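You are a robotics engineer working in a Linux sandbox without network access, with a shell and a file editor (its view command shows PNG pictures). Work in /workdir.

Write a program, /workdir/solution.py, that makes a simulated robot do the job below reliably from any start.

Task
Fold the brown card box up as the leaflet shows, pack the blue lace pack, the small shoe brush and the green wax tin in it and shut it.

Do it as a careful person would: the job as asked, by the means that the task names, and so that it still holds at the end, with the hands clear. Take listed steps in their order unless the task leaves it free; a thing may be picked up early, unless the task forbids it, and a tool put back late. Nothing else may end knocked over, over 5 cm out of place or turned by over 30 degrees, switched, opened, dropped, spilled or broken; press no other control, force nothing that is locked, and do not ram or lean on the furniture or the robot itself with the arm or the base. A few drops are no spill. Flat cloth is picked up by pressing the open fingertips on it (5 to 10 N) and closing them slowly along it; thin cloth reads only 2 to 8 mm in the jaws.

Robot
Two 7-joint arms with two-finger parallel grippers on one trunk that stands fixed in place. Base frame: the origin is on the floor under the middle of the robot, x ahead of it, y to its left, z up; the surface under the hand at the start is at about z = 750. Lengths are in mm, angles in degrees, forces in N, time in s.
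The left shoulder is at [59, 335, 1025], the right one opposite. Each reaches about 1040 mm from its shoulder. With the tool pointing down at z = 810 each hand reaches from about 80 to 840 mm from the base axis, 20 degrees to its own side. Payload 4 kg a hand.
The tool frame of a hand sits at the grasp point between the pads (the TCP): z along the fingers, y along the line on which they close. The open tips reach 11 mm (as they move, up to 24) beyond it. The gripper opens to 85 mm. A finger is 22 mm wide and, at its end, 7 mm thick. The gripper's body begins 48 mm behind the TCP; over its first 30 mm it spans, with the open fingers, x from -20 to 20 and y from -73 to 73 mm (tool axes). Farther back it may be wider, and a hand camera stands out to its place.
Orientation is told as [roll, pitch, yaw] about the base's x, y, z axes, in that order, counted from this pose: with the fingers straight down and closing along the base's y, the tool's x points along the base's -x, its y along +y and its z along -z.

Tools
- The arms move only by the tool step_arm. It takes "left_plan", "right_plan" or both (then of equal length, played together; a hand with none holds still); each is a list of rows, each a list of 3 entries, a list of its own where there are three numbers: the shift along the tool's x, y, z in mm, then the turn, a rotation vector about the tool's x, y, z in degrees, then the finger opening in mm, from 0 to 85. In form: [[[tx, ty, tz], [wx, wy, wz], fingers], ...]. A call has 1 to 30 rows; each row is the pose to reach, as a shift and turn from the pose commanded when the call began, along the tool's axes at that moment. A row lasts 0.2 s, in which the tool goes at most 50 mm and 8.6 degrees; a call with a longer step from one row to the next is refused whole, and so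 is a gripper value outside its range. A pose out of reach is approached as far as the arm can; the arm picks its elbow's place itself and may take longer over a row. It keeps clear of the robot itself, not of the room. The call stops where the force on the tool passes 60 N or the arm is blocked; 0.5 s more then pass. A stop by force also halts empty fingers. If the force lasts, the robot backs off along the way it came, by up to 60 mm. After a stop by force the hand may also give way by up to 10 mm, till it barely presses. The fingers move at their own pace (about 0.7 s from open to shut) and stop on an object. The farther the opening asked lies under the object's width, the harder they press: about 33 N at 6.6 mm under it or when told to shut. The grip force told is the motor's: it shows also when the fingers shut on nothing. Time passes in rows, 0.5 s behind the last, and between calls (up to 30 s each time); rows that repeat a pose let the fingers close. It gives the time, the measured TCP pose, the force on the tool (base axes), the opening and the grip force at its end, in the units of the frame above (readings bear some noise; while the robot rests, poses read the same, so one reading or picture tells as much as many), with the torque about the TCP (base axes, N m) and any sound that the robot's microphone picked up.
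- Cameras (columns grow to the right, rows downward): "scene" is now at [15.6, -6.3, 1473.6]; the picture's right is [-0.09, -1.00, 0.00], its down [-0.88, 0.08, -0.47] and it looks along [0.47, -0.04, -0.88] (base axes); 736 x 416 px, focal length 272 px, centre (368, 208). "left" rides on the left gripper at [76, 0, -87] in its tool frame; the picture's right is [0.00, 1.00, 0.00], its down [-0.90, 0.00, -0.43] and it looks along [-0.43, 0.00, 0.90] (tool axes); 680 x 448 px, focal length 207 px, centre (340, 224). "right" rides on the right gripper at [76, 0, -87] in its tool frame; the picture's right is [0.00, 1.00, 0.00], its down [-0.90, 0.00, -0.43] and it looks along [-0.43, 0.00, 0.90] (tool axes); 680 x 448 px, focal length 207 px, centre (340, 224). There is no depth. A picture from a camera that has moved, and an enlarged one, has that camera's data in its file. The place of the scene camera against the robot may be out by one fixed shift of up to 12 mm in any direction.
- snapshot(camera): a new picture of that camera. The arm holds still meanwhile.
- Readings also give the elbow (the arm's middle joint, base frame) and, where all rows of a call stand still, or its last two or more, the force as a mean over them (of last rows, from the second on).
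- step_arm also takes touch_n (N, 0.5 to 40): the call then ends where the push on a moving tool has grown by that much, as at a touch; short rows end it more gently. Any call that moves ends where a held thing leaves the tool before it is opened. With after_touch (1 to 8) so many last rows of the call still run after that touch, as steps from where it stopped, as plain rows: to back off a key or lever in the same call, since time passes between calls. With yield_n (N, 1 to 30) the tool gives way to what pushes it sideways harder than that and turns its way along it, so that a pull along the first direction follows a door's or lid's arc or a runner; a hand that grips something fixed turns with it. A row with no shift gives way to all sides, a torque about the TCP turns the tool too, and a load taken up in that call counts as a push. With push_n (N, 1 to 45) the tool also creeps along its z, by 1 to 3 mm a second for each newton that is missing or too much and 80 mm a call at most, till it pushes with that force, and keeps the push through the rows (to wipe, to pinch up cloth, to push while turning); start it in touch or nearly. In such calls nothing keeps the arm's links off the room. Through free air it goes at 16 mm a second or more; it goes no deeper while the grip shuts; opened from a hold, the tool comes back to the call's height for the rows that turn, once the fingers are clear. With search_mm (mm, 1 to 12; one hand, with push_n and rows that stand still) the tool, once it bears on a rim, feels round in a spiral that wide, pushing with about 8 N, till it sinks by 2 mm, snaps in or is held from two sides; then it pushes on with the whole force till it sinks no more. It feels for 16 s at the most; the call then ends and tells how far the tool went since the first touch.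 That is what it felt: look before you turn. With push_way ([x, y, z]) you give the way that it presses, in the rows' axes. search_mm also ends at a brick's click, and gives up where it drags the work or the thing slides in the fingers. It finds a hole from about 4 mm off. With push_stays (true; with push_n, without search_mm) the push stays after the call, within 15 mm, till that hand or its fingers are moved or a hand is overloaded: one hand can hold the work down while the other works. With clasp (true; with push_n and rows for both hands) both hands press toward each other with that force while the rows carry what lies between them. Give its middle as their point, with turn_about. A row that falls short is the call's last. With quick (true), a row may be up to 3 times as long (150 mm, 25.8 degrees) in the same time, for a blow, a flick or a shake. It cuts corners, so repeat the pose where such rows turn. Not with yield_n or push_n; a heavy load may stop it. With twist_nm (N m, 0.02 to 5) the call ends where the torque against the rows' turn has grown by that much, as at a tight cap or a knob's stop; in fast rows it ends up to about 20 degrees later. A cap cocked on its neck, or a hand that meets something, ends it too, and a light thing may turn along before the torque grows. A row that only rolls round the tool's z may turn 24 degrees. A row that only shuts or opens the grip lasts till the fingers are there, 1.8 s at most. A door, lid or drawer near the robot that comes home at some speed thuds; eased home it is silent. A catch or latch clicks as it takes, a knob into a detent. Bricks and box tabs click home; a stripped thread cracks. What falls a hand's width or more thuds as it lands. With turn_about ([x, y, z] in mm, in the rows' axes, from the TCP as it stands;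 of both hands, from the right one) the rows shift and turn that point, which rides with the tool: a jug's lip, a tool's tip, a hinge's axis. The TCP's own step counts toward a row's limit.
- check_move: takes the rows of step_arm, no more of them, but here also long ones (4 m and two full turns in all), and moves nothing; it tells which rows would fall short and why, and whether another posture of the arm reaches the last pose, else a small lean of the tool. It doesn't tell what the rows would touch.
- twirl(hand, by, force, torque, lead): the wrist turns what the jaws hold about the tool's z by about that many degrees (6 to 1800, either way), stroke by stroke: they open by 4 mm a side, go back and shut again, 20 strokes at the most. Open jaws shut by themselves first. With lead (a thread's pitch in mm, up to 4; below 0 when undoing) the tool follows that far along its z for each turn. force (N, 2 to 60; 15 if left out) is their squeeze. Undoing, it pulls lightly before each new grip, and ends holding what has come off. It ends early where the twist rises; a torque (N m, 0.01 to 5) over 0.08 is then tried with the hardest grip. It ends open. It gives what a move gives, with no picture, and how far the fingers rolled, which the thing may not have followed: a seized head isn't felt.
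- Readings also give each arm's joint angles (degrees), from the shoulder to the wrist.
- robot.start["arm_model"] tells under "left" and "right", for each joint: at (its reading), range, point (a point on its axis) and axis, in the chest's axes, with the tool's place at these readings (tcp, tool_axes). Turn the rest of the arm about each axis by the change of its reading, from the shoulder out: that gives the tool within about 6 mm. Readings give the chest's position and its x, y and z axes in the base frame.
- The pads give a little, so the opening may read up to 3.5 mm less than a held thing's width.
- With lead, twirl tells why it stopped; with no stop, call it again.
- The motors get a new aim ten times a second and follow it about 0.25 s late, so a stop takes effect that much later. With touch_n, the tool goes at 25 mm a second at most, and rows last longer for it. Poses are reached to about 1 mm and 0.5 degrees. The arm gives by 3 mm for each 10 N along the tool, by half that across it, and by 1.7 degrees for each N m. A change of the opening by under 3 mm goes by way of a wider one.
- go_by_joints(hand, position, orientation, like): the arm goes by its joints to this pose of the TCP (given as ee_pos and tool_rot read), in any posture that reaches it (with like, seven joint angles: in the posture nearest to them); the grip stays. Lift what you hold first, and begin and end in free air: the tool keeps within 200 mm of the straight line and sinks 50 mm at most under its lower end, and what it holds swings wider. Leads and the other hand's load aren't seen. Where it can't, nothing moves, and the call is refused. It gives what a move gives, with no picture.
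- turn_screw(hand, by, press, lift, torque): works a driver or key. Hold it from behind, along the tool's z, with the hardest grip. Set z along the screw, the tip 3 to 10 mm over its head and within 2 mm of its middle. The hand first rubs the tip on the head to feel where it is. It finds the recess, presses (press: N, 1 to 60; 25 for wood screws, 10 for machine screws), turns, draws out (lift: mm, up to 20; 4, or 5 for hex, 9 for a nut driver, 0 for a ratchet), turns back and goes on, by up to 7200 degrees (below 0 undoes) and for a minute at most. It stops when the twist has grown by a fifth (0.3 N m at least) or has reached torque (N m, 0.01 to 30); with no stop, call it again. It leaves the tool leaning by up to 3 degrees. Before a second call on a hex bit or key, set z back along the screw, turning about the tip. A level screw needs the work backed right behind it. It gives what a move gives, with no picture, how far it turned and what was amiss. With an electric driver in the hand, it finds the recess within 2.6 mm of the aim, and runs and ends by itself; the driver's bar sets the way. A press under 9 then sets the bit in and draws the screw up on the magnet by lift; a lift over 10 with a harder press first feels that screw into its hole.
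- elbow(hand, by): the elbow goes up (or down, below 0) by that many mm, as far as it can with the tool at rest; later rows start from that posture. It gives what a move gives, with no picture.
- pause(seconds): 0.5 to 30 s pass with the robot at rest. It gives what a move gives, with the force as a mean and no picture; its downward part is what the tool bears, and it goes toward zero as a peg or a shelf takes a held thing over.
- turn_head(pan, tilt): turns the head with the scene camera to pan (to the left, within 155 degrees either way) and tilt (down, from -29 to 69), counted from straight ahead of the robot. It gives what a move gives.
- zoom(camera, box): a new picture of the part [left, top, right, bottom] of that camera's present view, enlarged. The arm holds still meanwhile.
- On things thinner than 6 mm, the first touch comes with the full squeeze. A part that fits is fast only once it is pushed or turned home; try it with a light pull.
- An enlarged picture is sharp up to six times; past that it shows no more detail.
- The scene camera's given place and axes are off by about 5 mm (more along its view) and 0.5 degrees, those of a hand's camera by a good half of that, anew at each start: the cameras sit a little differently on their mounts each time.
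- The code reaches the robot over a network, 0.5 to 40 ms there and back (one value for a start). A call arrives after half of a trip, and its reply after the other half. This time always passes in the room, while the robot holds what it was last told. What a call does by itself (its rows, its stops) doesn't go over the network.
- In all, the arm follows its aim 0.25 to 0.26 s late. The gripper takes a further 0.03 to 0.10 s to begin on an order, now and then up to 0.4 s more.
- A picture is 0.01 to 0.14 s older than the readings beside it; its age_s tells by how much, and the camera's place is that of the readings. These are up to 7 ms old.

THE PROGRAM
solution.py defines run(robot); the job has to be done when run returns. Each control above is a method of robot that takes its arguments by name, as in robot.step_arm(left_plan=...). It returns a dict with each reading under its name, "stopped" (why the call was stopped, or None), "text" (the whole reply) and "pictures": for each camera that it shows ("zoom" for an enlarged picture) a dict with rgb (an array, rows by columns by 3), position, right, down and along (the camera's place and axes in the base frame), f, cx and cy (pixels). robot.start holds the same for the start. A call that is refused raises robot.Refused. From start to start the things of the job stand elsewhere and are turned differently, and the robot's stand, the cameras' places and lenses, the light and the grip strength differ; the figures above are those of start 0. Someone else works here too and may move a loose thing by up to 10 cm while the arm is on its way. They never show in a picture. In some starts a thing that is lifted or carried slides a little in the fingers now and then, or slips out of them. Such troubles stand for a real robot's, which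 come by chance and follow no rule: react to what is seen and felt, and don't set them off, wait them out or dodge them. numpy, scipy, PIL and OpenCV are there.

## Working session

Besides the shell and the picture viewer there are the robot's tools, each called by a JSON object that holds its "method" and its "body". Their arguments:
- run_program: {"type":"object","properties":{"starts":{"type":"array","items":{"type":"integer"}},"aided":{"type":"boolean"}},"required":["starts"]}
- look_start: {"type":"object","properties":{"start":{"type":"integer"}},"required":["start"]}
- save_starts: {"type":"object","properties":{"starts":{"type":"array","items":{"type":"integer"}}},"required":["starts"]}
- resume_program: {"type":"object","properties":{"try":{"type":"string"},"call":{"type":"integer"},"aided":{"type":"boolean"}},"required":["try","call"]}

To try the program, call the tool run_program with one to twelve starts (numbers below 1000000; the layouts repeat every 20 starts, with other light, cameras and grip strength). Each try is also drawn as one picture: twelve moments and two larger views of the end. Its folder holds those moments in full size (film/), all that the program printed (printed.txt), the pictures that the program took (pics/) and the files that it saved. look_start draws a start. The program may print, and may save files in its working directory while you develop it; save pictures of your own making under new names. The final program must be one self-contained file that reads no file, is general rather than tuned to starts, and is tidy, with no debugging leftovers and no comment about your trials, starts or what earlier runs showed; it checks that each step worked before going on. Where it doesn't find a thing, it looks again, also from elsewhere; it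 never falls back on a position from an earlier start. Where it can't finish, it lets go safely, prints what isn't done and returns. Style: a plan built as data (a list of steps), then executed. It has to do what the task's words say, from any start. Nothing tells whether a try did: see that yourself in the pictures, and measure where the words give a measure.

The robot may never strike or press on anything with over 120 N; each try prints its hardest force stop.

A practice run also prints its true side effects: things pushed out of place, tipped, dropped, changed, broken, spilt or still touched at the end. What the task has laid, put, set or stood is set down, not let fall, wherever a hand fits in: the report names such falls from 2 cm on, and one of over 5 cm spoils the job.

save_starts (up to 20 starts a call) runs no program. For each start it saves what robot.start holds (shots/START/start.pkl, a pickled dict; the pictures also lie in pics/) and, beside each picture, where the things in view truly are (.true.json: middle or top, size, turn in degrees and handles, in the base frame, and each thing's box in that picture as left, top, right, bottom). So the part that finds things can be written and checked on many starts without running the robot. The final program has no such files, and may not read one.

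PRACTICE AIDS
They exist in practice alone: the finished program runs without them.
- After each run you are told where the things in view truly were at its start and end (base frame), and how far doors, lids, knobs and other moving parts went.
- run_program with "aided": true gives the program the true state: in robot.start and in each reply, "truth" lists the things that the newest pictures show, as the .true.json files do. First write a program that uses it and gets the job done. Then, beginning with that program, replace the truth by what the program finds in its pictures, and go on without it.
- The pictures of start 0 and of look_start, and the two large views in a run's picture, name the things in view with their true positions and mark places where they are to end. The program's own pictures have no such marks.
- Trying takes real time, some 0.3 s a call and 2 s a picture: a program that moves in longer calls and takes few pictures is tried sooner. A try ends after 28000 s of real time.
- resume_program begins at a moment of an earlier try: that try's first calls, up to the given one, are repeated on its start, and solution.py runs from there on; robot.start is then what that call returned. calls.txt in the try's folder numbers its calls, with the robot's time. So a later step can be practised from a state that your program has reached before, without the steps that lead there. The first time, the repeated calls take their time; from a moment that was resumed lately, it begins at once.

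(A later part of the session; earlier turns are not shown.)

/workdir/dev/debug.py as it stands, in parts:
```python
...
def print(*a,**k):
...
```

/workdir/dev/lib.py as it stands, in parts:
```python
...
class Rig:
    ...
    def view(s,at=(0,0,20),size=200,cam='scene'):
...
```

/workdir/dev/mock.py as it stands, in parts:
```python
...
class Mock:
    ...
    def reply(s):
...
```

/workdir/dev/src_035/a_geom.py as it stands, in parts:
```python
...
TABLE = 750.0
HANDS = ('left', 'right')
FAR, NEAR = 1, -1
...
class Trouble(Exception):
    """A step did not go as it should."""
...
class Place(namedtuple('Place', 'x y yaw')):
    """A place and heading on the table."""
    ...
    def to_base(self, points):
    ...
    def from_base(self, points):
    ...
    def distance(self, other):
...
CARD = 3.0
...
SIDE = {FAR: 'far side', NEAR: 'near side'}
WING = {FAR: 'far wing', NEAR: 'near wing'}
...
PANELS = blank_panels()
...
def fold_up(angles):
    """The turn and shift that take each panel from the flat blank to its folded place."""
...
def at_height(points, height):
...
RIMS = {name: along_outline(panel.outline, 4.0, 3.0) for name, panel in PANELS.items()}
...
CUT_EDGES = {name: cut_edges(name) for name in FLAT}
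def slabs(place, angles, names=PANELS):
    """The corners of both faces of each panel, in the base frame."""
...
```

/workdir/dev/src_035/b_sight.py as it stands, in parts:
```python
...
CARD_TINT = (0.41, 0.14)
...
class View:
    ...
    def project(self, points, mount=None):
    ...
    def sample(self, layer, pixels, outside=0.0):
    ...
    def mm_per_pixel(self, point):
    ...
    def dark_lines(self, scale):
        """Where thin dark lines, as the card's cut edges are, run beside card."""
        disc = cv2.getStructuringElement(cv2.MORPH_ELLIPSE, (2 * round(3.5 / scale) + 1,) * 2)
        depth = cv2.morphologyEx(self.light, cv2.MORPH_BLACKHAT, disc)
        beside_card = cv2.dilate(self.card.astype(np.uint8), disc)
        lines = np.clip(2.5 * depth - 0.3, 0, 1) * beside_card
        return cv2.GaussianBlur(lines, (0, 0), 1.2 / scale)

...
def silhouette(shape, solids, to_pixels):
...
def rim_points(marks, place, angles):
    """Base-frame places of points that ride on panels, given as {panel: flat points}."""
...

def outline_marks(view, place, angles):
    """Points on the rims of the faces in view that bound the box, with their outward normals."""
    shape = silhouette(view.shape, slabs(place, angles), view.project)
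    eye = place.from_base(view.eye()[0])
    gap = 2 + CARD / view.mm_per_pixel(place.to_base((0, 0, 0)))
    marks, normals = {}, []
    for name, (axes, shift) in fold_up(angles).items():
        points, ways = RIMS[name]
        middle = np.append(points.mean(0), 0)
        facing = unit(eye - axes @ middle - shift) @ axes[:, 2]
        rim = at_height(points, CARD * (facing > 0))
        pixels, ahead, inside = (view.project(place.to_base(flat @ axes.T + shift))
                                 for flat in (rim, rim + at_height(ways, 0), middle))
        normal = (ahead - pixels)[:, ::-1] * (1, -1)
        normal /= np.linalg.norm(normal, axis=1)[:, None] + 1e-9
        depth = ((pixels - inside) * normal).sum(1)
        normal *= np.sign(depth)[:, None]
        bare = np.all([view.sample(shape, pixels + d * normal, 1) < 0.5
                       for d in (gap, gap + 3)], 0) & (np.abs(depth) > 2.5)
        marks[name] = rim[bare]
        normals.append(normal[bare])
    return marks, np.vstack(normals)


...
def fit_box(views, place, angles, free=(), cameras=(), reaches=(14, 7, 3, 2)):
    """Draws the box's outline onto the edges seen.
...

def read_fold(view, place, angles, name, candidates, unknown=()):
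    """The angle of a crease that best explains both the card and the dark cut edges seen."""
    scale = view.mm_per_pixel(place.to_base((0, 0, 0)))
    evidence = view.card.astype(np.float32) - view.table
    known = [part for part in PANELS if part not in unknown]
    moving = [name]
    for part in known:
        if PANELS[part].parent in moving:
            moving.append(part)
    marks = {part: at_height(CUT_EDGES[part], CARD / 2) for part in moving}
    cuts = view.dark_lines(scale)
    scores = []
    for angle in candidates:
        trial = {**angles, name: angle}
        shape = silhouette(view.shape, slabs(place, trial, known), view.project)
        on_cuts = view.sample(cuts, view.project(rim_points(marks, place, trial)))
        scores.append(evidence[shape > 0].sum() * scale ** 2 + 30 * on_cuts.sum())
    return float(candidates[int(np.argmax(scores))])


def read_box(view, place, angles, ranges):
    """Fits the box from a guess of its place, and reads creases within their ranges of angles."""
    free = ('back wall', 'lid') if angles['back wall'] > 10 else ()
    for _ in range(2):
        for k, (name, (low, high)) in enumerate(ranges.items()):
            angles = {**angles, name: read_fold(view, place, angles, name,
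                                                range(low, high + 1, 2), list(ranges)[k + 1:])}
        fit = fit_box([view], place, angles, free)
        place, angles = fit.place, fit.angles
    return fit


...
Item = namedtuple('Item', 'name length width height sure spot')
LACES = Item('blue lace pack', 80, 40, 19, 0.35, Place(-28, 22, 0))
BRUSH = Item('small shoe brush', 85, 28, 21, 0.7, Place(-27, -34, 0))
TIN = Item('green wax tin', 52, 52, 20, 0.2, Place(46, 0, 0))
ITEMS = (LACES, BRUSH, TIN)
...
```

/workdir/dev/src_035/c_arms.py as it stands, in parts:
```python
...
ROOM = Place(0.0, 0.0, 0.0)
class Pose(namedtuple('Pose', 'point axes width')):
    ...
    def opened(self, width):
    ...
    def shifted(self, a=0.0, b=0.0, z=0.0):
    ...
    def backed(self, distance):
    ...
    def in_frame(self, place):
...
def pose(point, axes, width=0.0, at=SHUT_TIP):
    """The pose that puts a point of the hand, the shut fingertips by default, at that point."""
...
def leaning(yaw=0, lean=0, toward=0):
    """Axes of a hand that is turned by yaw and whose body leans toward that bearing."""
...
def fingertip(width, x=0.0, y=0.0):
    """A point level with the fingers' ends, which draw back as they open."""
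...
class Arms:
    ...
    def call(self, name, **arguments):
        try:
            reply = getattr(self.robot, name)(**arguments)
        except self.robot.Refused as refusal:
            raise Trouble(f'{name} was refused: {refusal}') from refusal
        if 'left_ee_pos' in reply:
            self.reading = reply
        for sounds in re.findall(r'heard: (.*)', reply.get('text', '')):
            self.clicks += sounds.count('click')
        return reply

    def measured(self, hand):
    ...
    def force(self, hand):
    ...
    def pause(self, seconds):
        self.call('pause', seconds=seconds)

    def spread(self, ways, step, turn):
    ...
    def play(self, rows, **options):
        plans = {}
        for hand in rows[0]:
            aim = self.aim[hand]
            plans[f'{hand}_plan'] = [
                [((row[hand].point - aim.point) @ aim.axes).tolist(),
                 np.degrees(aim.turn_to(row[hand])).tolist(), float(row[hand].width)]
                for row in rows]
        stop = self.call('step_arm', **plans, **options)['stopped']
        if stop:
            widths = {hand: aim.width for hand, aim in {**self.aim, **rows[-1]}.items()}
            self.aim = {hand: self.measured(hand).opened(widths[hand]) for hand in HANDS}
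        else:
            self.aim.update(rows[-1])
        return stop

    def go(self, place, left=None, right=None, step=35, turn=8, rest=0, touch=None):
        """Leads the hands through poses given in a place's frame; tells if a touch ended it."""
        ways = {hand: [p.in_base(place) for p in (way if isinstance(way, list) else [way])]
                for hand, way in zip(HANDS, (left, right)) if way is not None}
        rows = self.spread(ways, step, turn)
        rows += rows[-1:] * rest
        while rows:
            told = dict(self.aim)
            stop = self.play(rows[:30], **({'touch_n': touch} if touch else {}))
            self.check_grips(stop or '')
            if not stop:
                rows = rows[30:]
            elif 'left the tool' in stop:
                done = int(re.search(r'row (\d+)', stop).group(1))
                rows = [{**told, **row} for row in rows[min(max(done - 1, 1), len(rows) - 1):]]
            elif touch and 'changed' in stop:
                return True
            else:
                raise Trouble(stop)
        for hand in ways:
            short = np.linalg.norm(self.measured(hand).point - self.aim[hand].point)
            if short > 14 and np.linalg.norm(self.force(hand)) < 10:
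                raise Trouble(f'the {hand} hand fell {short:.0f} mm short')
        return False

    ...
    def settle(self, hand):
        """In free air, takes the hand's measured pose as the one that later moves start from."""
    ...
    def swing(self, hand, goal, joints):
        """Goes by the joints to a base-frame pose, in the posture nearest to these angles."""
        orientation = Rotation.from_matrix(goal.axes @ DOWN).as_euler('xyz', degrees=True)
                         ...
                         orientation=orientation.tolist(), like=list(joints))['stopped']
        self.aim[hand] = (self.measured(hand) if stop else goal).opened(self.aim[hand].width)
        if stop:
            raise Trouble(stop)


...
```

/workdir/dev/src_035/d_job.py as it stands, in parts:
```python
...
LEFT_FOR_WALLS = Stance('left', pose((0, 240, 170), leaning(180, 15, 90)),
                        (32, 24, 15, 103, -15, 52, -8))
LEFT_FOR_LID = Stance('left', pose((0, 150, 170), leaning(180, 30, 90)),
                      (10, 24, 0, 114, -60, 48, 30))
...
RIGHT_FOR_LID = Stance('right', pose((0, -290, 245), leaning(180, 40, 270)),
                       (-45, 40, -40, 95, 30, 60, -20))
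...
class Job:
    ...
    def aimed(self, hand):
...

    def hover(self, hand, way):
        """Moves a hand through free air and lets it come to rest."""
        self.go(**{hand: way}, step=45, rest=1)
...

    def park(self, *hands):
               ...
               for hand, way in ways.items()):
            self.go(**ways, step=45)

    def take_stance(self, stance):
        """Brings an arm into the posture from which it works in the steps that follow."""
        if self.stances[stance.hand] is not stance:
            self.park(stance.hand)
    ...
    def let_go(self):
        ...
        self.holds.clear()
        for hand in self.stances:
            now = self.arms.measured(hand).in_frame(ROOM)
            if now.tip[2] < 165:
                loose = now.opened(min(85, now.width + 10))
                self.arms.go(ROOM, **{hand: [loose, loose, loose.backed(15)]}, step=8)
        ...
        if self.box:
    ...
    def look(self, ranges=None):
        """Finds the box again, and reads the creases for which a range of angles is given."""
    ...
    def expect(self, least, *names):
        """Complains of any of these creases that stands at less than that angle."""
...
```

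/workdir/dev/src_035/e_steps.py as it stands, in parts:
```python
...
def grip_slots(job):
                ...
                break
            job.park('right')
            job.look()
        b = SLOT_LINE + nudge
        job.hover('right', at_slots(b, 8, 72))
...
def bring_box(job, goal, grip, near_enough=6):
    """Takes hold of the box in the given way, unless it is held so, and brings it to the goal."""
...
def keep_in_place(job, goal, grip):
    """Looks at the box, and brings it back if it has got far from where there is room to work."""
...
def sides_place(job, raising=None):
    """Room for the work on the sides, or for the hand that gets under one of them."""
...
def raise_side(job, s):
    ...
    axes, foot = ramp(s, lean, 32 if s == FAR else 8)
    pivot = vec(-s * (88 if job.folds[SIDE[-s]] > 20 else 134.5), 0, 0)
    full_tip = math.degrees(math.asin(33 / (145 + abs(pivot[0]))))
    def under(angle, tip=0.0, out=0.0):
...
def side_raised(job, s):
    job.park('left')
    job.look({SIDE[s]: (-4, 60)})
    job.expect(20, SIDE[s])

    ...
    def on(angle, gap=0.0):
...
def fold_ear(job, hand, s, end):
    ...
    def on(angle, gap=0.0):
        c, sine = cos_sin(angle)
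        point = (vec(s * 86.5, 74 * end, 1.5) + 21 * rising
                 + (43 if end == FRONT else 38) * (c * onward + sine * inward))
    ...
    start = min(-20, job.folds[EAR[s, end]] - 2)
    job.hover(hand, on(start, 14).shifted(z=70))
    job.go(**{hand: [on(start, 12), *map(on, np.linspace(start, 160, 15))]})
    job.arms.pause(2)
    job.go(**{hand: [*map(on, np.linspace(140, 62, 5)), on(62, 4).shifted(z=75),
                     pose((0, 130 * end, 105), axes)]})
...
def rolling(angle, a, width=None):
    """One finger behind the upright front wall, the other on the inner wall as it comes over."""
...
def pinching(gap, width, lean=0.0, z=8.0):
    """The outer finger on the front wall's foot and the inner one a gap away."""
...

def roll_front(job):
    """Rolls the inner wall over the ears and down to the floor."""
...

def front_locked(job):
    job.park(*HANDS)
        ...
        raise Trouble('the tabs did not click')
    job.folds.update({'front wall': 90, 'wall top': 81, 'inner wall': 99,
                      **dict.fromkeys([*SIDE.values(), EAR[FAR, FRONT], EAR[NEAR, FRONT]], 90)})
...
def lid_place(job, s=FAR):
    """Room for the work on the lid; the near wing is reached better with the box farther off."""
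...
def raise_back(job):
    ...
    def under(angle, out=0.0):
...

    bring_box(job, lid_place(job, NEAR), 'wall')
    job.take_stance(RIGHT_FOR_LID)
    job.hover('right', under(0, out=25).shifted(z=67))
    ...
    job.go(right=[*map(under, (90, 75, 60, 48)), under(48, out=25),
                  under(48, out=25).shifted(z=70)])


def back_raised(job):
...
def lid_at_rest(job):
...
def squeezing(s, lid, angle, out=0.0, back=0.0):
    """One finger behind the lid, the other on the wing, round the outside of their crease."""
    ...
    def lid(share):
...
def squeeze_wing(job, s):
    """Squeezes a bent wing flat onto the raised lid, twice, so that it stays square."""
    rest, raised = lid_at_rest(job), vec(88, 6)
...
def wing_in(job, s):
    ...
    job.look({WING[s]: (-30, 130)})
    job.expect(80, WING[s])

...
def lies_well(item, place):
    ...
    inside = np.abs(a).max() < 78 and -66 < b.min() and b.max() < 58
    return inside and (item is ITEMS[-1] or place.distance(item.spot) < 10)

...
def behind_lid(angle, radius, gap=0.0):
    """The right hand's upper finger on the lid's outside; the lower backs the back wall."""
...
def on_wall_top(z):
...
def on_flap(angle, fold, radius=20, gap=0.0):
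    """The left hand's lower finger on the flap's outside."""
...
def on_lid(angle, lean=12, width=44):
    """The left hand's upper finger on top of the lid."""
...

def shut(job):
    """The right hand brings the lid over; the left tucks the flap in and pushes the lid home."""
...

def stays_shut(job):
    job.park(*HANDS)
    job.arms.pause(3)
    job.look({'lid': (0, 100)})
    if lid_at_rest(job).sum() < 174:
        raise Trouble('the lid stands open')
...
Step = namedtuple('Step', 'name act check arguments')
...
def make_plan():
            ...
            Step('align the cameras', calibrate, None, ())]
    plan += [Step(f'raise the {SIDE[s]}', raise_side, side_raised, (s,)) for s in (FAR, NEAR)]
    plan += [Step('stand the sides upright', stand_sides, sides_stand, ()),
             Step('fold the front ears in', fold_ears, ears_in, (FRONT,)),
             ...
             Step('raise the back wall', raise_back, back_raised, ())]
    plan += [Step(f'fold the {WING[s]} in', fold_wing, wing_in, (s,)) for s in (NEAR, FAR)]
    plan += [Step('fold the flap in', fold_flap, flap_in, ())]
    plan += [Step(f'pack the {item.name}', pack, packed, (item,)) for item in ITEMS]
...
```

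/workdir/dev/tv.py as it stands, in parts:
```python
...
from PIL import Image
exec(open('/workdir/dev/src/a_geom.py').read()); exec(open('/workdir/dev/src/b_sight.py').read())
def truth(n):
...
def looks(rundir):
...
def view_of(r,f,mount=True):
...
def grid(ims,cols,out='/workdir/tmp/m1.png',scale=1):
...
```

```bash
cd /workdir/dev; python3 - <<'E'
import re
p='src/b_sight.py'; s=open(p).read()
old=s[s.index('def outline_marks'):s.index('        pixels, ahead, inside =')]
new='''def outline_marks(view, place, angles):
    """Points on the rims that bound the box in the picture, with their outward normals.

    A cut edge shows as part of the card only where it faces up into the light.
    """
    shape = silhouette(view.shape, slabs(place, angles), view.project)
    eye = place.from_base(view.eye()[0])
    gap = 2 + CARD / view.mm_per_pixel(place.to_base((0, 0, 0)))
    marks, normals = {}, []
    for name, (axes, shift) in fold_up(angles).items():
        points, ways = RIMS[name]
        middle = np.append(points.mean(0), 0)
        sight = eye - axes @ middle - shift
        cut = ways[:, ::-1] * (1, -1)
        cut = at_height(cut * np.sign(((points - middle[:2]) * cut).sum(1))[:, None], 0) @ axes.T
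        lit = (cut[:, 2] > 0.4) & (cut @ sight > 0)
        rim = np.column_stack([points, CARD * (lit != (sight @ axes[:, 2] > 0))])
'''
s=s.replace(old,new)
s=s.replace("""    free = ('back wall', 'lid') if angles['back wall'] > 10 else ()
    for _ in range(2):""","""    for _ in range(2):""")
s=s.replace("""        fit = fit_box([view], place, angles, free)
        place, angles = fit.place, fit.angles
    return fit""","""        free = [name for name, bent in (('back wall', 10), ('lid', 10), ('flap', 20))
                if angles[name] > bent]
        fit = fit_box([view], place, angles, free)
        place, angles = fit.place, fit.angles
    return fit""")
s=s.replace("""        on_cuts = view.sample(cuts, view.project(rim_points(marks, place, trial)))
""","""        edges = rim_points(marks, place, trial)
        on_cuts = view.sample(cuts, view.project(edges)) * (edges[:, 2] > TABLE + 8)
""")
open(p,'w').write(s)
E
cat > /tmp/t3.py <<'E'
exec(open('/workdir/dev/tv.py').read())
import sys
from collections import defaultdict
R=defaultdict(list)
for d in sorted(glob.glob('/workdir/runs/035_start*'))[int(sys.argv[1])::2]:
    L=looks(d)
    for i,(r,f) in enumerate(L):
        if not r['names']: continue
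        v,rgb=view_of(r,f); A=dict(r['folds'])
        if 10<A['back wall']<50: A['back wall']+=A['lid']-3; A['lid']=3
        if A['front wall']>80: A['wall top']=87; A['inner wall']=93
        fit=read_box(v,Place(*r['box']),A,r['names'])
        for k in r['names']:
            T=r['true'].get(k)
            if T is None and ('wing' in k or 'flap' in k or 'side' in k):
                for r2,_ in L[i+1:]:
                    if k in r2['names']: break
                    if k in r2['true']: T=r2['true'][k]; break
            if T is not None: R[k].append('%s:%.0f/%.0f/%.0f'%(d[-2:],r['folds'][k],fit.angles[k],T))
for k,v in R.items(): print(k,' '.join(v))
E
python3 /tmp/t3.py 0 >/tmp/o1 2>&1 & python3 /tmp/t3.py 1 > /tmp/o2 2>&1; wait; sort /tmp/o1 /tmp/o2
```

```text
back wall 41:40/38/38 43:40/39/39 45:40/39/39 47:18/15/3 47:2/2/3 47:4/4/3 47:4/4/3 49:40/40/40 51:40/37/37
back wall 42:38/37/38 46:40/40/39 48:42/39/39 50:42/39/39
far back ear 40:-12/-12/-12 40:88/88/87 42:-12/-14/-12 42:86/86/86 44:-14/-14/-12 46:-22/-22/-20 46:88/88/86 48:-12/-12/-11 48:86/86/86 50:-16/-16/-14 50:88/88/87
far back ear 41:-14/-14/-13 41:88/88/87 43:-12/-12/-12 43:86/86/85 45:-14/-14/-13 45:86/86/84 47:-14/-16/-14 47:86/86/85 49:-12/-14/-12 49:88/88/86 51:-14/-14/-12 51:88/88/87
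far front ear 40:-12/-12/-12 40:84/84/85 42:-12/-12/-12 42:84/82/84 44:-12/-12/-12 44:-12/-14/-12 46:-20/-18/-19 46:92/92/82 48:-12/-10/-11 48:86/86/86 50:-14/-14/-14 50:92/92/87
far front ear 41:-12/-12/-13 41:92/92/85 43:-12/-12/-12 43:82/82/84 45:-14/-12/-14 45:92/92/84 47:-14/-14/-14 47:84/84/85 49:-12/-12/-12 49:92/92/84 51:-14/-12/-12 51:92/92/80
far side 40:50/50/51 42:48/48/48 42:84/86/89 44:18/50/48 44:48/48/52 44:86/86/85 46:48/48/50 46:86/86/89 48:48/44/47 48:84/84/89 50:50/52/50 50:84/86/89
far side 41:48/48/47 41:84/86/89 43:48/48/47 43:84/84/89 45:44/44/49 45:84/84/89 47:36/38/45 47:84/86/89 49:46/46/47 49:84/86/89 51:50/50/51 51:84/86/89
far wing 41:88/90/91 43:94/96/96 45:92/94/95 49:88/90/90 51:90/92/93
far wing 42:80/82/83 46:94/96/96 48:92/94/94 50:76/78/79 50:86/88/89
flap 41:46/52/53 43:40/52/52 45:46/53/53 49:46/53/53 51:44/53/52
flap 42:48/51/53 46:46/52/53 48:52/52/53 50:44/50/53
front wall 40:48/48/51 40:36/36/40 40:34/34/38 40:34/34/38
inner wall 40:40/24/62 40:30/12/56 40:20/46/62 40:48/42/57
lid 41:92/91/92 43:92/91/92 45:91/91/92 49:92/91/92 51:28/0/22 51:29/0/23 51:30/0/23 51:30/0/23
lid 42:92/91/92 46:90/91/93 48:92/91/92 50:28/0/22 50:29/0/23 50:29/0/23
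near back ear 40:88/86/86 42:-28/-28/-28 42:86/86/87 44:-32/-30/-32 46:88/88/87 48:-28/-28/-27 48:88/88/88 50:-36/-36/-35 50:86/86/86
near back ear 41:-26/-26/-26 41:86/86/86 43:86/86/86 45:-26/-28/-27 45:88/88/87 47:-28/-28/-28 47:88/86/88 49:-30/-30/-31 49:88/88/87 51:-32/-32/-31 51:86/86/86
near front ear 40:-30/-30/-31 40:88/88/89 42:-26/-28/-28 42:90/90/90 44:-32/-30/-32 44:94/76/7 46:-32/-32/-32 46:90/90/91 48:-26/-28/-27 48:90/90/90 50:-34/-34/-35 50:88/88/88
near front ear 41:-26/-28/-26 41:90/88/89 43:-30/-30/-31 43:92/90/91 45:-26/-26/-27 45:90/90/90 47:-26/-28/-28 47:94/94/93 49:-30/-30/-31 49:90/90/90 51:-30/-30/-31 51:94/94/93
near side 40:48/48/48 40:90/90/90 42:48/48/48 42:90/90/82 44:52/50/51 44:90/90/91 46:50/48/48 46:92/90/91 48:46/46/46 48:90/90/90 50:48/48/48 50:92/92/85
near side 41:50/50/49 41:90/90/89 43:50/48/48 43:90/90/90 45:48/48/47 45:90/90/90 47:48/48/46 47:90/90/81 49:50/50/49 49:90/90/82 51:46/46/46 51:92/90/82
near wing 41:92/92/90 43:100/100/97 45:90/90/89 49:92/94/91 51:84/84/82
near wing 42:102/102/99 46:86/86/85 48:86/86/85 50:84/86/83
wall top 40:68/80/52 40:74/90/46 40:88/66/52 40:62/66/47
```

```bash
cd /workdir/dev; cat > /tmp/t1.py <<'E'
exec(open('/workdir/dev/tv.py').read())
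ims=[]
for run,n in (('035_start144',96),('035_start141',77)):
    r,f=[x for x in looks('/workdir/runs/'+run) if x[0]['n']==n][0]
    v,rgb=view_of(r,f)
    place=Place(*r['box']); angles=r['folds']; name='near front ear'
    scale = v.mm_per_pixel(place.to_base((0, 0, 0)))
    evidence = v.card.astype(np.float32) - v.table
    cuts=v.dark_lines(scale); marks={name:at_height(CUT_EDGES[name],1.5)}
    out=[]
    for ang in range(-8,110,8):
        trial={**angles,name:ang}
        shape = silhouette(v.shape, slabs(place, trial), v.project)
        e=rim_points(marks,place,trial); oc=v.sample(cuts,v.project(e))*(e[:,2]>TABLE+8)
        out.append('%d:%.0f+%.0f'%(ang,evidence[shape>0].sum()*scale**2%1000,30*oc.sum()))
    print(out, r['true'].get('near side'), angles['near side'])
    ims.append(cv2.resize(rgb[130:416,50:400],None,fx=2,fy=2)); ims.append(cv2.resize((cuts[130:416,50:400]*255).astype(np.uint8),None,fx=2,fy=2))
grid(ims,2)
E
python3 /tmp/t1.py
```

```text
['-8:697+35', '0:836+51', '8:845+99', '16:845+37', '24:845+33', '32:845+36', '40:845+41', '48:845+49', '56:845+58', '64:845+75', '72:845+107', '80:845+85', '88:845+2', '96:845+1', '104:845+2'] None 90.0
['-8:604+31', '0:752+11', '8:763+5', '16:763+5', '24:763+5', '32:763+6', '40:763+8', '48:763+9', '56:763+10', '64:763+11', '72:763+16', '80:763+53', '88:763+257', '96:763+102', '104:763+45'] 81.7 90.0
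```

View /workdir/tmp/m1.png

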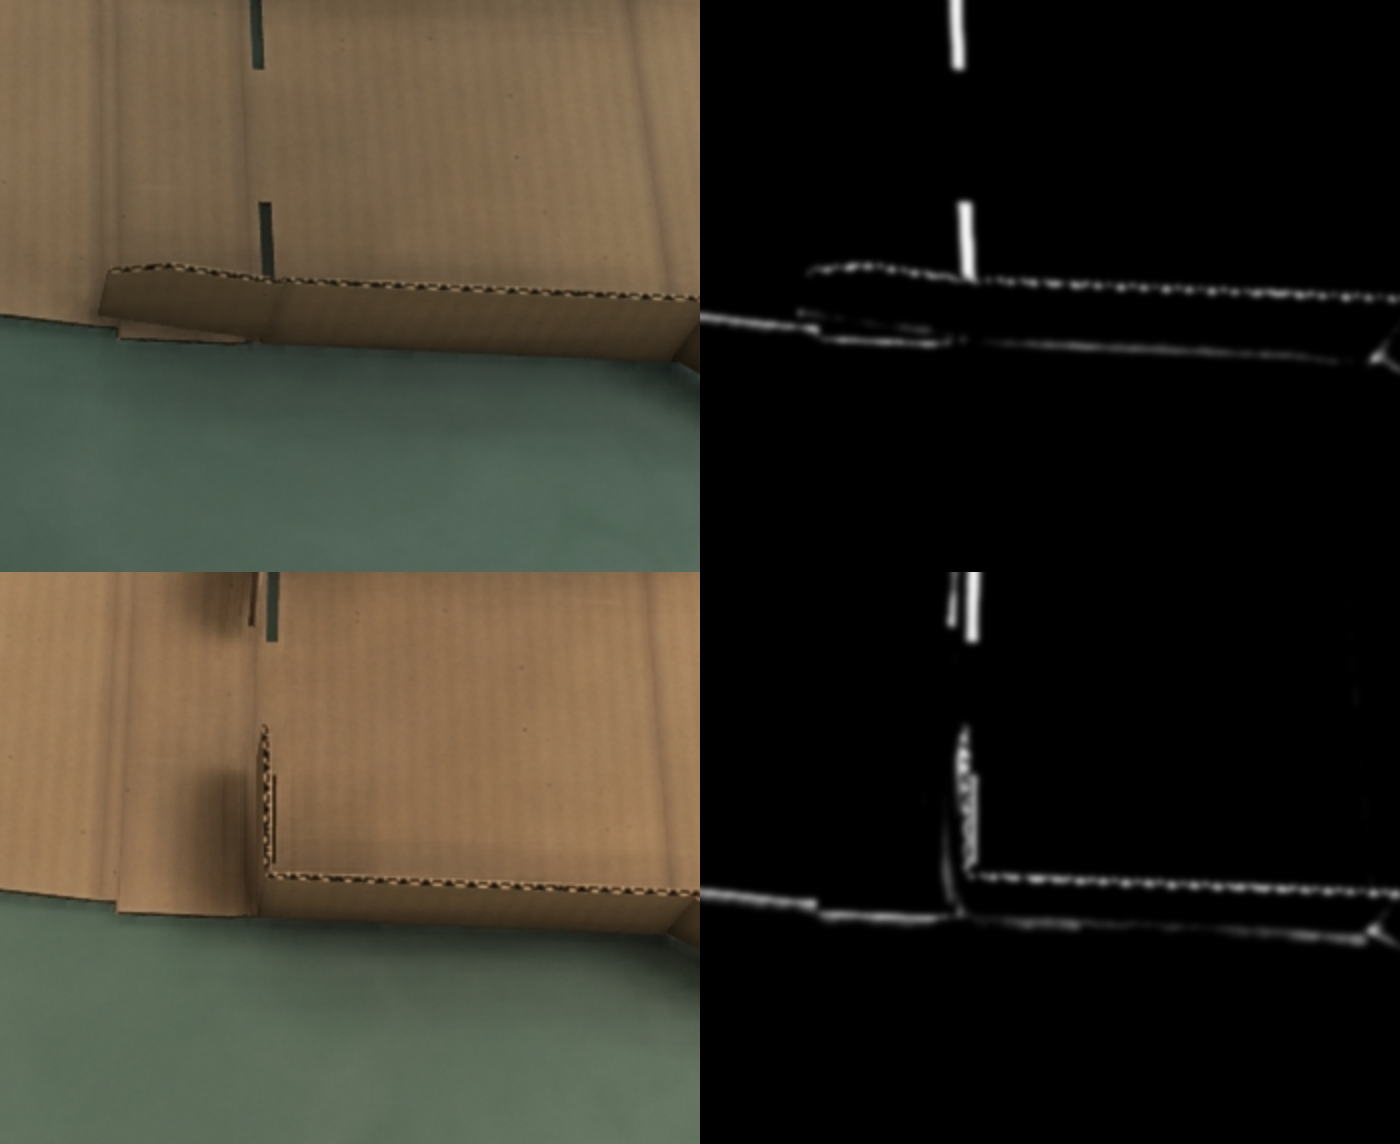

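```bash
cd /workdir/dev; python3 - <<'E'
p='src/b_sight.py'; s=open(p).read()
s=s.replace("""        lines = np.clip(2.5 * depth - 0.3, 0, 1) * beside_card
""","""        lines = np.clip(3 * depth - 0.3, 0, 1) * beside_card * (self.red > CARD_TINT[0] / 2)
""")
old=s[s.index('def read_fold'):s.index('def read_box')]
new='''def with_fold(angles, name, angle):
    """The angles with one crease set; the back wall rises and sinks along with the lid."""
    if name == 'lid':
        angles = {**angles, 'back wall': np.interp(angle, (3, 23, 60, 90), (39, 63, 88, 90))}
    return {**angles, name: float(angle)}


def read_fold(view, place, angles, name, candidates, unknown=()):
    """Sets the crease to the angle that best explains the card and the dark cut edges seen."""
    scale = view.mm_per_pixel(place.to_base((0, 0, 0)))
    evidence = view.card.astype(np.float32) - view.table
    known = [part for part in PANELS if part not in unknown]
    moving = [name]
    for part in known:
        if PANELS[part].parent in moving:
            moving.append(part)
    marks = {part: at_height(CUT_EDGES[part], CARD / 2) for part in moving}
    cuts = view.dark_lines(scale)

    def score(trial):
        shape = silhouette(view.shape, slabs(place, trial, known), view.project)
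        edges = rim_points(marks, place, trial)
        on_cuts = view.sample(cuts, view.project(edges[edges[:, 2] > TABLE + 8]))
        return evidence[shape > 0].sum() * scale ** 2 + 30 * on_cuts.sum()

    return max((with_fold(angles, name, angle) for angle in candidates), key=score)


'''
s=s.replace(old,new)
s=s.replace("""            angles = {**angles, name: read_fold(view, place, angles, name,
                                                range(low, high + 1, 2), list(ranges)[k + 1:])}
""","""            angles = read_fold(view, place, angles, name, range(low, high + 1, 2),
                               list(ranges)[k + 1:])
""")
open(p,'w').write(s)
E
python3 /tmp/t3.py 0 >/tmp/o1 2>&1 & python3 /tmp/t3.py 1 > /tmp/o2 2>&1; wait; sort /tmp/o1 /tmp/o2 | python3 -c "
import sys
for l in sys.stdin:
    w=l.split(); name=' '.join(x for x in w if ':' not in x); v=[x for x in w if ':' in x]
    bad=[x for x in v if abs(float(x.split('/')[1])-float(x.split('/')[2]))>(2 if 'wing' in name else 4)]
    print(name,len(v),' '.join(bad))"
```

```text
back wall 9 47:18/15/3
back wall 4 
far back ear 11 
far back ear 12 
far front ear 12 
far front ear 12 
far side 12 48:84/84/89
far side 12 43:84/84/89 45:44/40/49
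far wing 5 
far wing 5 
flap 5 
flap 4 
front wall 4 
inner wall 4 40:40/26/62 40:30/10/56 40:20/46/62 40:48/42/57
lid 8 
lid 6 
near back ear 9 
near back ear 11 
near front ear 12 
near front ear 12 
near side 12 42:90/90/82 50:92/92/85
near side 12 47:90/90/81 49:90/90/82 51:92/90/82
near wing 5 43:100/100/97 49:92/94/91
near wing 4 42:102/102/99 50:84/86/83
wall top 4 40:68/80/52 40:74/90/46 40:88/66/52 40:62/62/47
```

```bash
cd /workdir/runs; for n in 141 146 148 150 151; do echo $n; awk '/^== shut the lid/,/^== (ok|FAILED): shut/' 035_start$n/log.txt | grep -E " shut " | head -11 | sed -E 's/#[0-9]+ shut //; s/ e[0-9]+ $//' | cut -c1-120 | tail -8; done; awk '/^== roll the front/,/^== ok: roll/' 035_start141/log.txt | cut -c1-130
```

```text
141
   t=449 L[1 67 53] F[-4 2 10] w0.2
   t=453 R[-1 -28 133] F[1 -0 0] w54.5
   t=455 R[-1 -57 53] F[-2 -3 1] w54.5
   t=457 L[2 53 155] F[1 -1 -0] w26.8
   t=459 L[2 42 105] F[-0 4 2] w27.3 R[-1 -57 50] F[1 -3 3] w54.4
   t=461 L[4 51 67] F[0 4 2] w27.9 R[-1 -55 40] F[0 -3 2] w54.6
   t=462 L[3 68 68] F[-0 -0 -0] w44.9
   t=464 L[2 71 45] F[1 0 1] w44.9 R[-1 -53 33] F[-1 0 0] w54.3
146
   t=464 L[1 67 53] F[-5 1 10] w0.0
   t=467 R[1 -29 130] F[0 -2 -0] w53.7
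   t=469 R[-0 -59 51] F[1 -1 3] w54.5
   t=472 L[2 52 155] F[-0 -0 0] w26.9
   t=474 L[3 43 105] F[1 5 1] w27.0 R[-0 -57 48] F[-0 -3 2] w54.5
   t=475 L[3 51 65] F[-0 3 -0] w27.0 R[-1 -56 39] F[0 -3 2] w54.5
   t=477 L[2 68 69] F[-0 -0 0] w44.6
   t=478 L[3 71 44] F[0 0 2] w44.6 R[-1 -54 31] F[-0 0 -0] w53.9
148
   t=458 L[1 69 53] F[-4 1 11] w0.0
   t=461 R[-0 -32 132] F[0 -2 0] w53.4
   t=463 R[-1 -60 52] F[-1 -3 2] w54.2
   t=465 L[3 54 151] F[0 -0 -1] w26.7
   t=467 L[2 43 103] F[1 3 1] w27.1 R[0 -59 49] F[1 -3 0] w54.2
   t=469 L[2 51 65] F[1 4 2] w27.5 R[0 -57 39] F[-0 -2 -0] w54.2
   t=470 L[2 69 67] F[0 1 1] w44.9
   t=472 L[2 72 44] F[0 -1 0] w44.9 R[-0 -56 33] F[0 0 0] w53.4
150
   t=499 L[0 67 53] F[-1 1 8] w0.0
   t=502 R[0 -28 129] F[-1 -1 0] w54.9
   t=505 R[1 -61 56] F[-1 -9 15] w56.9
   t=507 L[0 49 154] F[0 0 -0] w26.9
   t=509 L[0 38 106] F[-1 1 0] w26.9 R[1 -56 47] F[0 1 -1] w54.3
   t=511 L[0 47 66] F[-0 -1 -0] w26.9 R[1 -53 39] F[-0 -1 0] w55.0
   t=513 L[-0 65 68] F[0 1 -0] w44.6
   t=514 L[0 67 45] F[1 -0 1] w44.6 R[0 -54 31] F[1 1 0] w55.0
151
   t=470 L[1 68 53] F[-1 0 8] w0.1
   t=473 R[-0 -30 133] F[0 -1 0] w53.8
   t=475 R[2 -60 58] F[-1 -6 11] w55.9
   t=477 L[1 52 156] F[-0 -0 1] w27.1
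   t=480 L[1 41 105] F[-1 3 2] w27.1 R[1 -60 55] F[-1 -7 14] w56.5
   t=481 L[1 48 67] F[-1 0 2] w27.1 R[3 -58 52] F[-1 -9 30] w59.4
   t=483 L[2 74 72] F[-4 16 7] w43.4
   t=484 L[3 71 46] F[-0 2 2] w44.3 R[1 -55 36] F[1 -2 5] w59.1
== roll the front wall over into its slots #92
   #93 take_stance t=188 L[0 240 170] F[-0 1 2] w0.0 e263 [27 22 9 102 -22 54 -3]
  @94 look a1.00 0.2s box[436 -139 -3] err[-0.3 1.4 -0.4] | EfF=92/85
   #95 grip_side t=190 R[97 -58 66] F[-1 0 0] w34.2 e263 
   #96 grip_side t=191 R[88 -34 16] F[1 0 -0] w34.2 e263 
   #97 grip_side t=193 R[88 -34 16] F[0 0 -0] w2.6 e263 
   #98 raise_front t=195 L[50 216 95] F[-1 1 0] w0.0 R[88 -34 16] F[-0 -0 1] w3.5 e332 
   #99 raise_front t=197 L[51 194 6] F[-0 -1 0] w0.0 R[88 -37 38] F[-0 -1 -1] w3.5 e332 
   #100 raise_front t=200 L[51 101 84] F[-1 1 -1] w0.0 R[87 -34 16] F[-0 -2 6] w3.5 e274 
   #101 roll_front t=202 L[21 71 78] F[-1 4 3] w18.8 R[87 -34 16] F[-1 -1 6] w3.5 e214 
   #102 roll_front t=204 L[12 56 40] F[0 2 3] w48.8 R[87 -34 16] F[-1 -2 6] w3.5 e160 
   #103 roll_front t=206 L[2 62 14] F[1 1 5] w31.6 R[87 -34 16] F[-3 -2 7] w3.5 e48 
   #104 pinch_front t=206 L[2 66 12] F[-0 5 10] w24.3 R[87 -34 16] F[-3 -2 6] w3.5 e51 
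   #105 pinch_front t=207 L[2 66 12] F[1 4 7] w22.8 R[87 -34 16] F[-1 -2 7] w3.5 e57 
   #106 pinch_front t=209 L[2 67 13] F[-0 4 7] w20.3 R[87 -34 16] F[-1 -3 6] w3.5 e56 
   #107 pinch_front t=210 L[2 69 13] F[-1 3 9] w18.1 R[87 -34 16] F[-0 -3 6] w3.5 e55 
   #108 pinch_front t=211 L[2 69 13] F[0 1 8] w17.1 R[87 -34 16] F[-1 -4 6] w3.5 e56 
   #109 pinch_front t=212 L[2 72 13] F[1 5 8] w11.1 R[87 -34 16] F[-0 -3 5] w3.5 e66 
   #110 pinch_front t=213 L[2 72 13] F[3 -2 8] w11.7 R[87 -34 18] F[-1 -1 9] w3.5 e74 
   #111 pinch_front t=215 L[2 71 13] F[1 -3 7] w13.9 R[87 -34 18] F[-2 -1 9] w3.5 e90 
   #112 pinch_front t=216 L[3 73 12] F[-2 6 8] w9.8 R[87 -34 16] F[-1 -3 4] w3.5 e51 
   #113 pinch_front t=217 L[1 73 6] F[0 -0 0] w25.9 R[87 -34 16] F[-1 -2 6] w3.5 e48 
   #114 pinch_front t=219 L[2 72 72] F[0 0 1] w25.9 R[87 -34 16] F[-1 -1 5] w3.5 e69 
   #115 press_tabs t=220 L[1 70 63] F[-0 -0 -1] w0.0 R[87 -34 16] F[-1 -2 5] w3.5 e67 
     heard: click, click
   #116 press_tabs t=222 L[1 69 50] F[-6 2 22] w0.0 R[87 -34 16] F[-0 -1 4] w3.5 e63 
   #117 press_tabs t=224 L[3 71 64] F[-0 -0 1] w0.0 R[87 -34 16] F[-0 -0 4] w3.5 e71 
   #118 leave_side t=226 R[87 -69 85] F[0 -0 -1] w19.9 e71 
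   #119 park t=228 L[0 241 169] F[0 0 -0] w0.0 R[1 -219 261] F[-0 0 0] w0.1 e242 
  @120 look a1.00 0.2s box[437 -139 -2] err[-1.1 -0.4 0.1] | WT=81/89 IW=99/90
== ok: roll the front wall over into its slots t=228 elbow 332 force 23 L [36 22 22 103 -27 56 2] R [-70 44 -96 97 31 81 59]
```

```bash
cd /workdir/runs; for d in 035*; do grep -A1 "left the tool" $d/log.txt | grep -oE "#[0-9]+ [a-z_]+" | cut -d' ' -f2 | sort | uniq -c | tr '\n' ' ' | sed "s/^/$d /"; echo; done; grep -hE "item (blue|small|green) +g3" 035*/log.txt | awk '{print $2,$4,$(NF-3),$(NF-2),$(NF-1),$NF}' | sort | uniq | awk '{a[$1]=a[$1]" | "$2" "$3" "$4" "$6} END{for(k in a) print k,a[k]}'; ls 035_start140; grep -il "slip\|slid" 035*/*.txt
```

```text
035_start140       3 pinch_front 

035_start142       1 roll_front       2 squeeze_wing 


035_start145       1 squeeze_wing 

035_start147       2 roll_front 


035_start150       3 shut 
035_start151       1 shut 
small  | s0.46 [-6 2 4] | s0.51 [-4 3 2] | s0.51 [-6 2 2] | s0.52 [-4 2 3] | s0.55 [-5 2 4] | s0.56 [-4 2 4] | s0.57 [-3 1 2] | s0.57 [-4 0 2] | s0.61 [5 -1 0] | s0.62 [-3 3 4] | s0.62 [-5 1 2] | s0.62 [-5 3 4] | s0.62 [6 -0 0] | s0.62 [7 -1 0] | s0.63 [-4 2 2] | s0.64 [-4 2 2] | s0.64 [-4 2 4]
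green  | s0.47 [-1 2 -0] | s0.52 [-1 0 0] | s0.54 [-1 0 -0] | s0.54 [0 -1 -0] | s0.55 [-1 -0 -0] | s0.55 [-1 -1 -0] | s0.55 [-1 0 0] | s0.59 [-2 0 -0]
blue  | s0.67 [-2 -0 1] | s0.77 [-6 -1 2] | s0.78 [-5 1 -2] | s0.79 [-4 -1 -2] | s0.79 [-5 1 -2] | s0.80 [-4 -1 1] | s0.82 [-5 0 -2] | s0.82 [-6 2 2] | s0.85 [-5 -0 0]
calls.txt
film
film.png
log.txt
look_027.json
look_034.json
look_041.json
look_045.json
look_062.json
look_063.json
look_077.json
look_078.json
look_092.json
look_094.json
look_122.json
look_123.json
look_164.json
look_165.json
look_206.json
look_207.json
look_248.json
pics
printed.txt
solution.py
state_007.json
state_018.json
state_034.json
state_041.json
state_062.json
state_077.json
state_092.json
```

```bash
cd /workdir/dev; python3 - <<'E'
def edit(p,pairs):
    s=open(p).read()
    for a,b in pairs:
        assert s.count(a)==1,(p,a,s.count(a))
        s=s.replace(a,b)
    open(p,'w').write(s)
open('/workdir/dev/ed.py','w').write('''def edit(p,pairs):
    s=open('/workdir/dev/src/'+p).read()
    for a,b in pairs:
        assert s.count(a)==1,(p,a,s.count(a))
        s=s.replace(a,b)
    open('/workdir/dev/src/'+p,'w').write(s)
def swap(p,start,end,new):
    s=open('/workdir/dev/src/'+p).read(); i=s.index(start); j=s.index(end,i+1)
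    open('/workdir/dev/src/'+p,'w').write(s[:i]+new+s[j:])
''')
E
python3 - <<'E'
exec(open('/workdir/dev/ed.py').read())
edit('b_sight.py',[("Place(-28, 22, 0)","Place(-26, 22, 0)"),("Place(-27, -34, 0)","Place(-24, -34, 0)"),("Place(46, 0, 0)","Place(44, 0, 0)")])
edit('c_arms.py',[
("""            self.reading = reply
""","""            self.reading = reply
        if reply.get('stopped'):
            self.aim = {hand: self.measured(hand).opened(self.aim[hand].width) for hand in HANDS}
"""),
("""        self.call('pause', seconds=seconds)
""","""        stop = self.call('pause', seconds=seconds)['stopped']
        if stop:
            raise Trouble(stop)
"""),
("""        stop = self.call('step_arm', **plans, **options)['stopped']
        if stop:
            widths = {hand: aim.width for hand, aim in {**self.aim, **rows[-1]}.items()}
            self.aim = {hand: self.measured(hand).opened(widths[hand]) for hand in HANDS}
        else:
            self.aim.update(rows[-1])
        return stop
""","""        stop = self.call('step_arm', **plans, **options)['stopped']
        for hand, last in rows[-1].items():
            self.aim[hand] = self.aim[hand].opened(last.width) if stop else last
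        return stop
"""),
("""                raise Trouble(f'the {hand} hand fell""","""                self.settle(hand)
                raise Trouble(f'the {hand} hand fell"""),
("""        self.aim[hand] = (self.measured(hand) if stop else goal).opened(self.aim[hand].width)
        if stop:
            raise Trouble(stop)
""","""        if stop:
            raise Trouble(stop)
        self.aim[hand] = goal.opened(self.aim[hand].width)
"""),
])
edit('d_job.py',[
("""            self.go(**ways, step=45)

""","""            self.go(**ways, step=45)
            for hand in hands:
                self.arms.settle(hand)

"""),
("""        for hand in self.stances:
            now = self.arms.measured(hand).in_frame(ROOM)
""","""        for hand in self.stances:
            self.arms.settle(hand)
            now = self.arms.measured(hand).in_frame(ROOM)
"""),
("""    def hover(self, hand, way):""","""    def go_gently(self, force, **ways):
        \"\"\"Moves the hands slowly, and gives up if they are resisted with that force.\"\"\"
        if self.go(**ways, touch=force):
            raise Trouble('the card is caught')

    def hover(self, hand, way):"""),
])
edit('e_steps.py',[
("""    job.look({SIDE[s]: (-4, 60)})
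    job.expect(20, SIDE[s])""","""    job.look({SIDE[s]: (0, 60)})
    job.expect(12, SIDE[s])"""),
("(88 if job.folds[SIDE[-s]] > 20 else 134.5)","(88 if job.folds[SIDE[-s]] >= 12 else 134.5)"),
("+ 21 * rising","+ 11 * rising"),
("""    job.go(**{hand: [on(start, 12), *map(on, np.linspace(start, 160, 15))]})
""","""    job.go(**{hand: on(start, 12)})
    job.go_gently(12, **{hand: [on(angle) for angle in np.linspace(start, 160, 15)]})
"""),
("on(start, 14).shifted(z=70)","on(start, 14).shifted(z=80)"),
("on(62, 4).shifted(z=75)","on(62, 4).shifted(z=85)"),
("""    bring_box(job, lid_place(job, NEAR), 'wall')
    job.take_stance(RIGHT_FOR_LID)""","""    job.park('right')
    bring_box(job, lid_place(job), 'wall')
    job.take_stance(RIGHT_FOR_LID)"""),
("""                  under(48, out=25).shifted(z=70)])
""","""                  under(48, out=25).shifted(z=70)])
    job.folds['lid'] = 3.0
"""),
("for s in (NEAR, FAR)]\n    plan += [Step('fold the flap","for s in (FAR, NEAR)]\n    plan += [Step('fold the flap"),
("""    for _ in range(2):
        job.go(right=[squeezing(s, raised, angle) for angle in (122, 134, 145, 157, 168)])
        job.arms.pause(2)
        job.go(right=[squeezing(s, raised, angle) for angle in (150, 135, 120)])
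    job.go(right=[squeezing(s, raised, angle) for angle in (105, 90, 80)])
""","""    job.go(right=[squeezing(s, raised, angle) for angle in (122, 134, 145, 157, 165, 150)])
    job.go(right=[squeezing(s, raised, 168), squeezing(s, raised, 168).opened(0)], rest=1)
    job.go(right=[squeezing(s, raised, angle) for angle in (150, 135, 120, 105, 90, 80)])
"""),
("onto the raised lid, twice, so that","onto the raised lid, so that"),
("job.expect(80, WING[s])","job.expect(88, WING[s])"),
("place.distance(item.spot) < 10","place.distance(item.spot) < 14"),
])
swap('e_steps.py','def roll_front','def front_locked','''def start_roll(job):
    """With the strip upright, the fingers part and bend it inward over the wall's top."""
    job.go(left=[rolling(0, 30, width=20)] + [rolling(angle, 20) for angle in (10, 20, 30)])
    job.go(left=[rolling(angle, 10) for angle in range(40, 91, 10)])


def catch_roll(job):
    """Takes a strip that is already rolled, and may have sprung back, between the fingers."""
    def beside(b):
        return pose((0, b, 25), leaning(180, 50, 90), 60, fingertip(60, y=-30))

    job.hover('left', beside(135).shifted(z=60))
    job.go(left=[beside(135), beside(80), rolling(90, 0)], step=15)


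def finish_roll(job):
    """Rolls the inner wall down and pinches it upright; rocking frees its tabs from the floor."""
    arms = job.arms
    job.go(left=[rolling(angle, 0) for angle in (100, 110, 120, 130, 140, 146, 152)])
    for gap in (26, 22, 18, 14, 10):
        job.go(left=pinching(max(gap, arms.width('left') - 5), gap - 5), rest=1)
    for _ in range(3):
        for lean in (4, 8, 12, 0):
            job.go(left=pinching(arms.width('left'), 0, lean), rest=1)
        if arms.width('left') < 10.5:
            break
    job.go(left=pinching(10, 26), rest=2)
    job.go(left=pinching(10, 26, z=75), step=20)


def press_tabs(job):
    """Presses on the wall's top; if only one tab clicks into its slot, over each of them too."""
    for a in (0, 40, -40):
        above = pose((a, 71.5, 66), leaning(180))
        job.go(left=above, rest=3)
        job.go(left=above.shifted(z=-27), step=4, rest=2)
        job.go(left=above, step=15)
        if job.arms.clicks != 1:
            return


def build_front(job):
    job.take_stance(LEFT_FOR_WALLS)
    job.park(*HANDS)
    job.look()
    bring_box(job, sides_place(job), 'side', near_enough=25)
    opening = (raise_front, start_roll) if job.folds['front wall'] < 20 else (catch_roll,)
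    for stage in (*opening, finish_roll, press_tabs):
        stage(job)


''')
edit('e_steps.py',[("'wall top': 81, 'inner wall': 99","'wall top': 87, 'inner wall': 93")])
swap('e_steps.py','def shut(job)','def stays_shut','''def bring_lid_over(job):
    """While the left hand holds the box down, the right brings the lid over and the wings in."""
    rest = min(110, lid_at_rest(job).sum() + 1)
    job.hover('right', [behind_lid(rest, 175, gap=40), behind_lid(rest, 122, gap=12)])
    job.hover('left', [on_wall_top(50), on_wall_top(8)])
    job.go(left=on_wall_top(-8), step=4)
    if job.arms.force('left')[2] < 5:
        raise Trouble('the fingers do not bear on the front wall')
    job.go(right=[behind_lid(angle, 122) for angle in np.linspace(rest + 5, 120, 13)])
    job.go(right=[behind_lid(120, radius) for radius in (100, 80, 60, 42)], step=20)
    job.go_gently(9, right=[behind_lid(angle, 42) for angle in (126, 132, 138, 144)])


def tuck_flap(job):
    """The left hand turns the flap in past square and leads it down behind the front wall."""
    job.go(left=[on_wall_top(3), on_wall_top(14).backed(40), on_flap(144, 40, radius=60, gap=30),
                 on_flap(144, 48, gap=14)])
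    course = [*zip(np.linspace(144, 152, 8), np.linspace(53, 118, 8)),
              *((angle, 118) for angle in (156, 160, 163, 166, 169))]
    for part in (course[:8], course[8:]):
        job.go_gently(12, left=[on_flap(angle, fold) for angle, fold in part],
                      right=[behind_lid(angle, 42) for angle, _ in part])
    job.go(left=[on_lid(169, lean, width)
                 for lean, width in ((34, 28), (26, 32), (18, 38), (12, 44))])


def cover_lid(job):
    """Both hands come down on a lid that is nearly shut."""
    job.hover('right', [behind_lid(165, 42).backed(distance) for distance in (90, 10)])
    job.hover('left', [on_lid(169).shifted(z=z) for z in (80, 30)])


def press_lid(job):
    angles = (172, 175, 178, 180)
    job.go_gently(15, left=[on_lid(angle) for angle in angles],
                  right=[behind_lid(angle - 1, 42) for angle in angles])
    job.arms.pause(4)
    job.go(right=[job.aimed('right').backed(distance) for distance in (5, 12, 90)], step=12)
    job.go(left=[on_lid(180).shifted(z=z) for z in (3, 10, 60)], step=8)


def shut(job):
    keep_in_place(job, lid_place(job), 'wall')
    job.take_stance(LEFT_FOR_LID)
    opening = (bring_lid_over, tuck_flap) if lid_at_rest(job).sum() < 155 else (cover_lid,)
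    for stage in (*opening, press_lid):
        stage(job)


''')
edit('e_steps.py',[("""    job.look({'lid': (0, 100)})
""","""    job.look({'lid': (0, 100), 'flap': (40, 100)})
""")])
E
grep -n "def pick_up" -A60 src/e_steps.py | grep -n "item.width"; ./build.sh; python3 dry2.py 2>&1 | tail -30
```

```text
5:624-    opening = item.width + (14 if ground else 26)
23:642-    arms.go(ROOM, left=[over_item(item, place, ground, item.width + more) for more in (8, -8)],
25:644-    if abs(arms.width('left') - item.width + 1) > 4:
27:646-    arms.least_width['left'] = item.width - 5
34:653-    arms.go(ROOM, left=over_item(item, place, ground - 4, item.width - 8), step=5, touch=5)
39:658-    loose = now.opened(item.width + 10)
56:675-        return over_item(item, place, bottom, item.width - 8)
1779 ../solution.py
```

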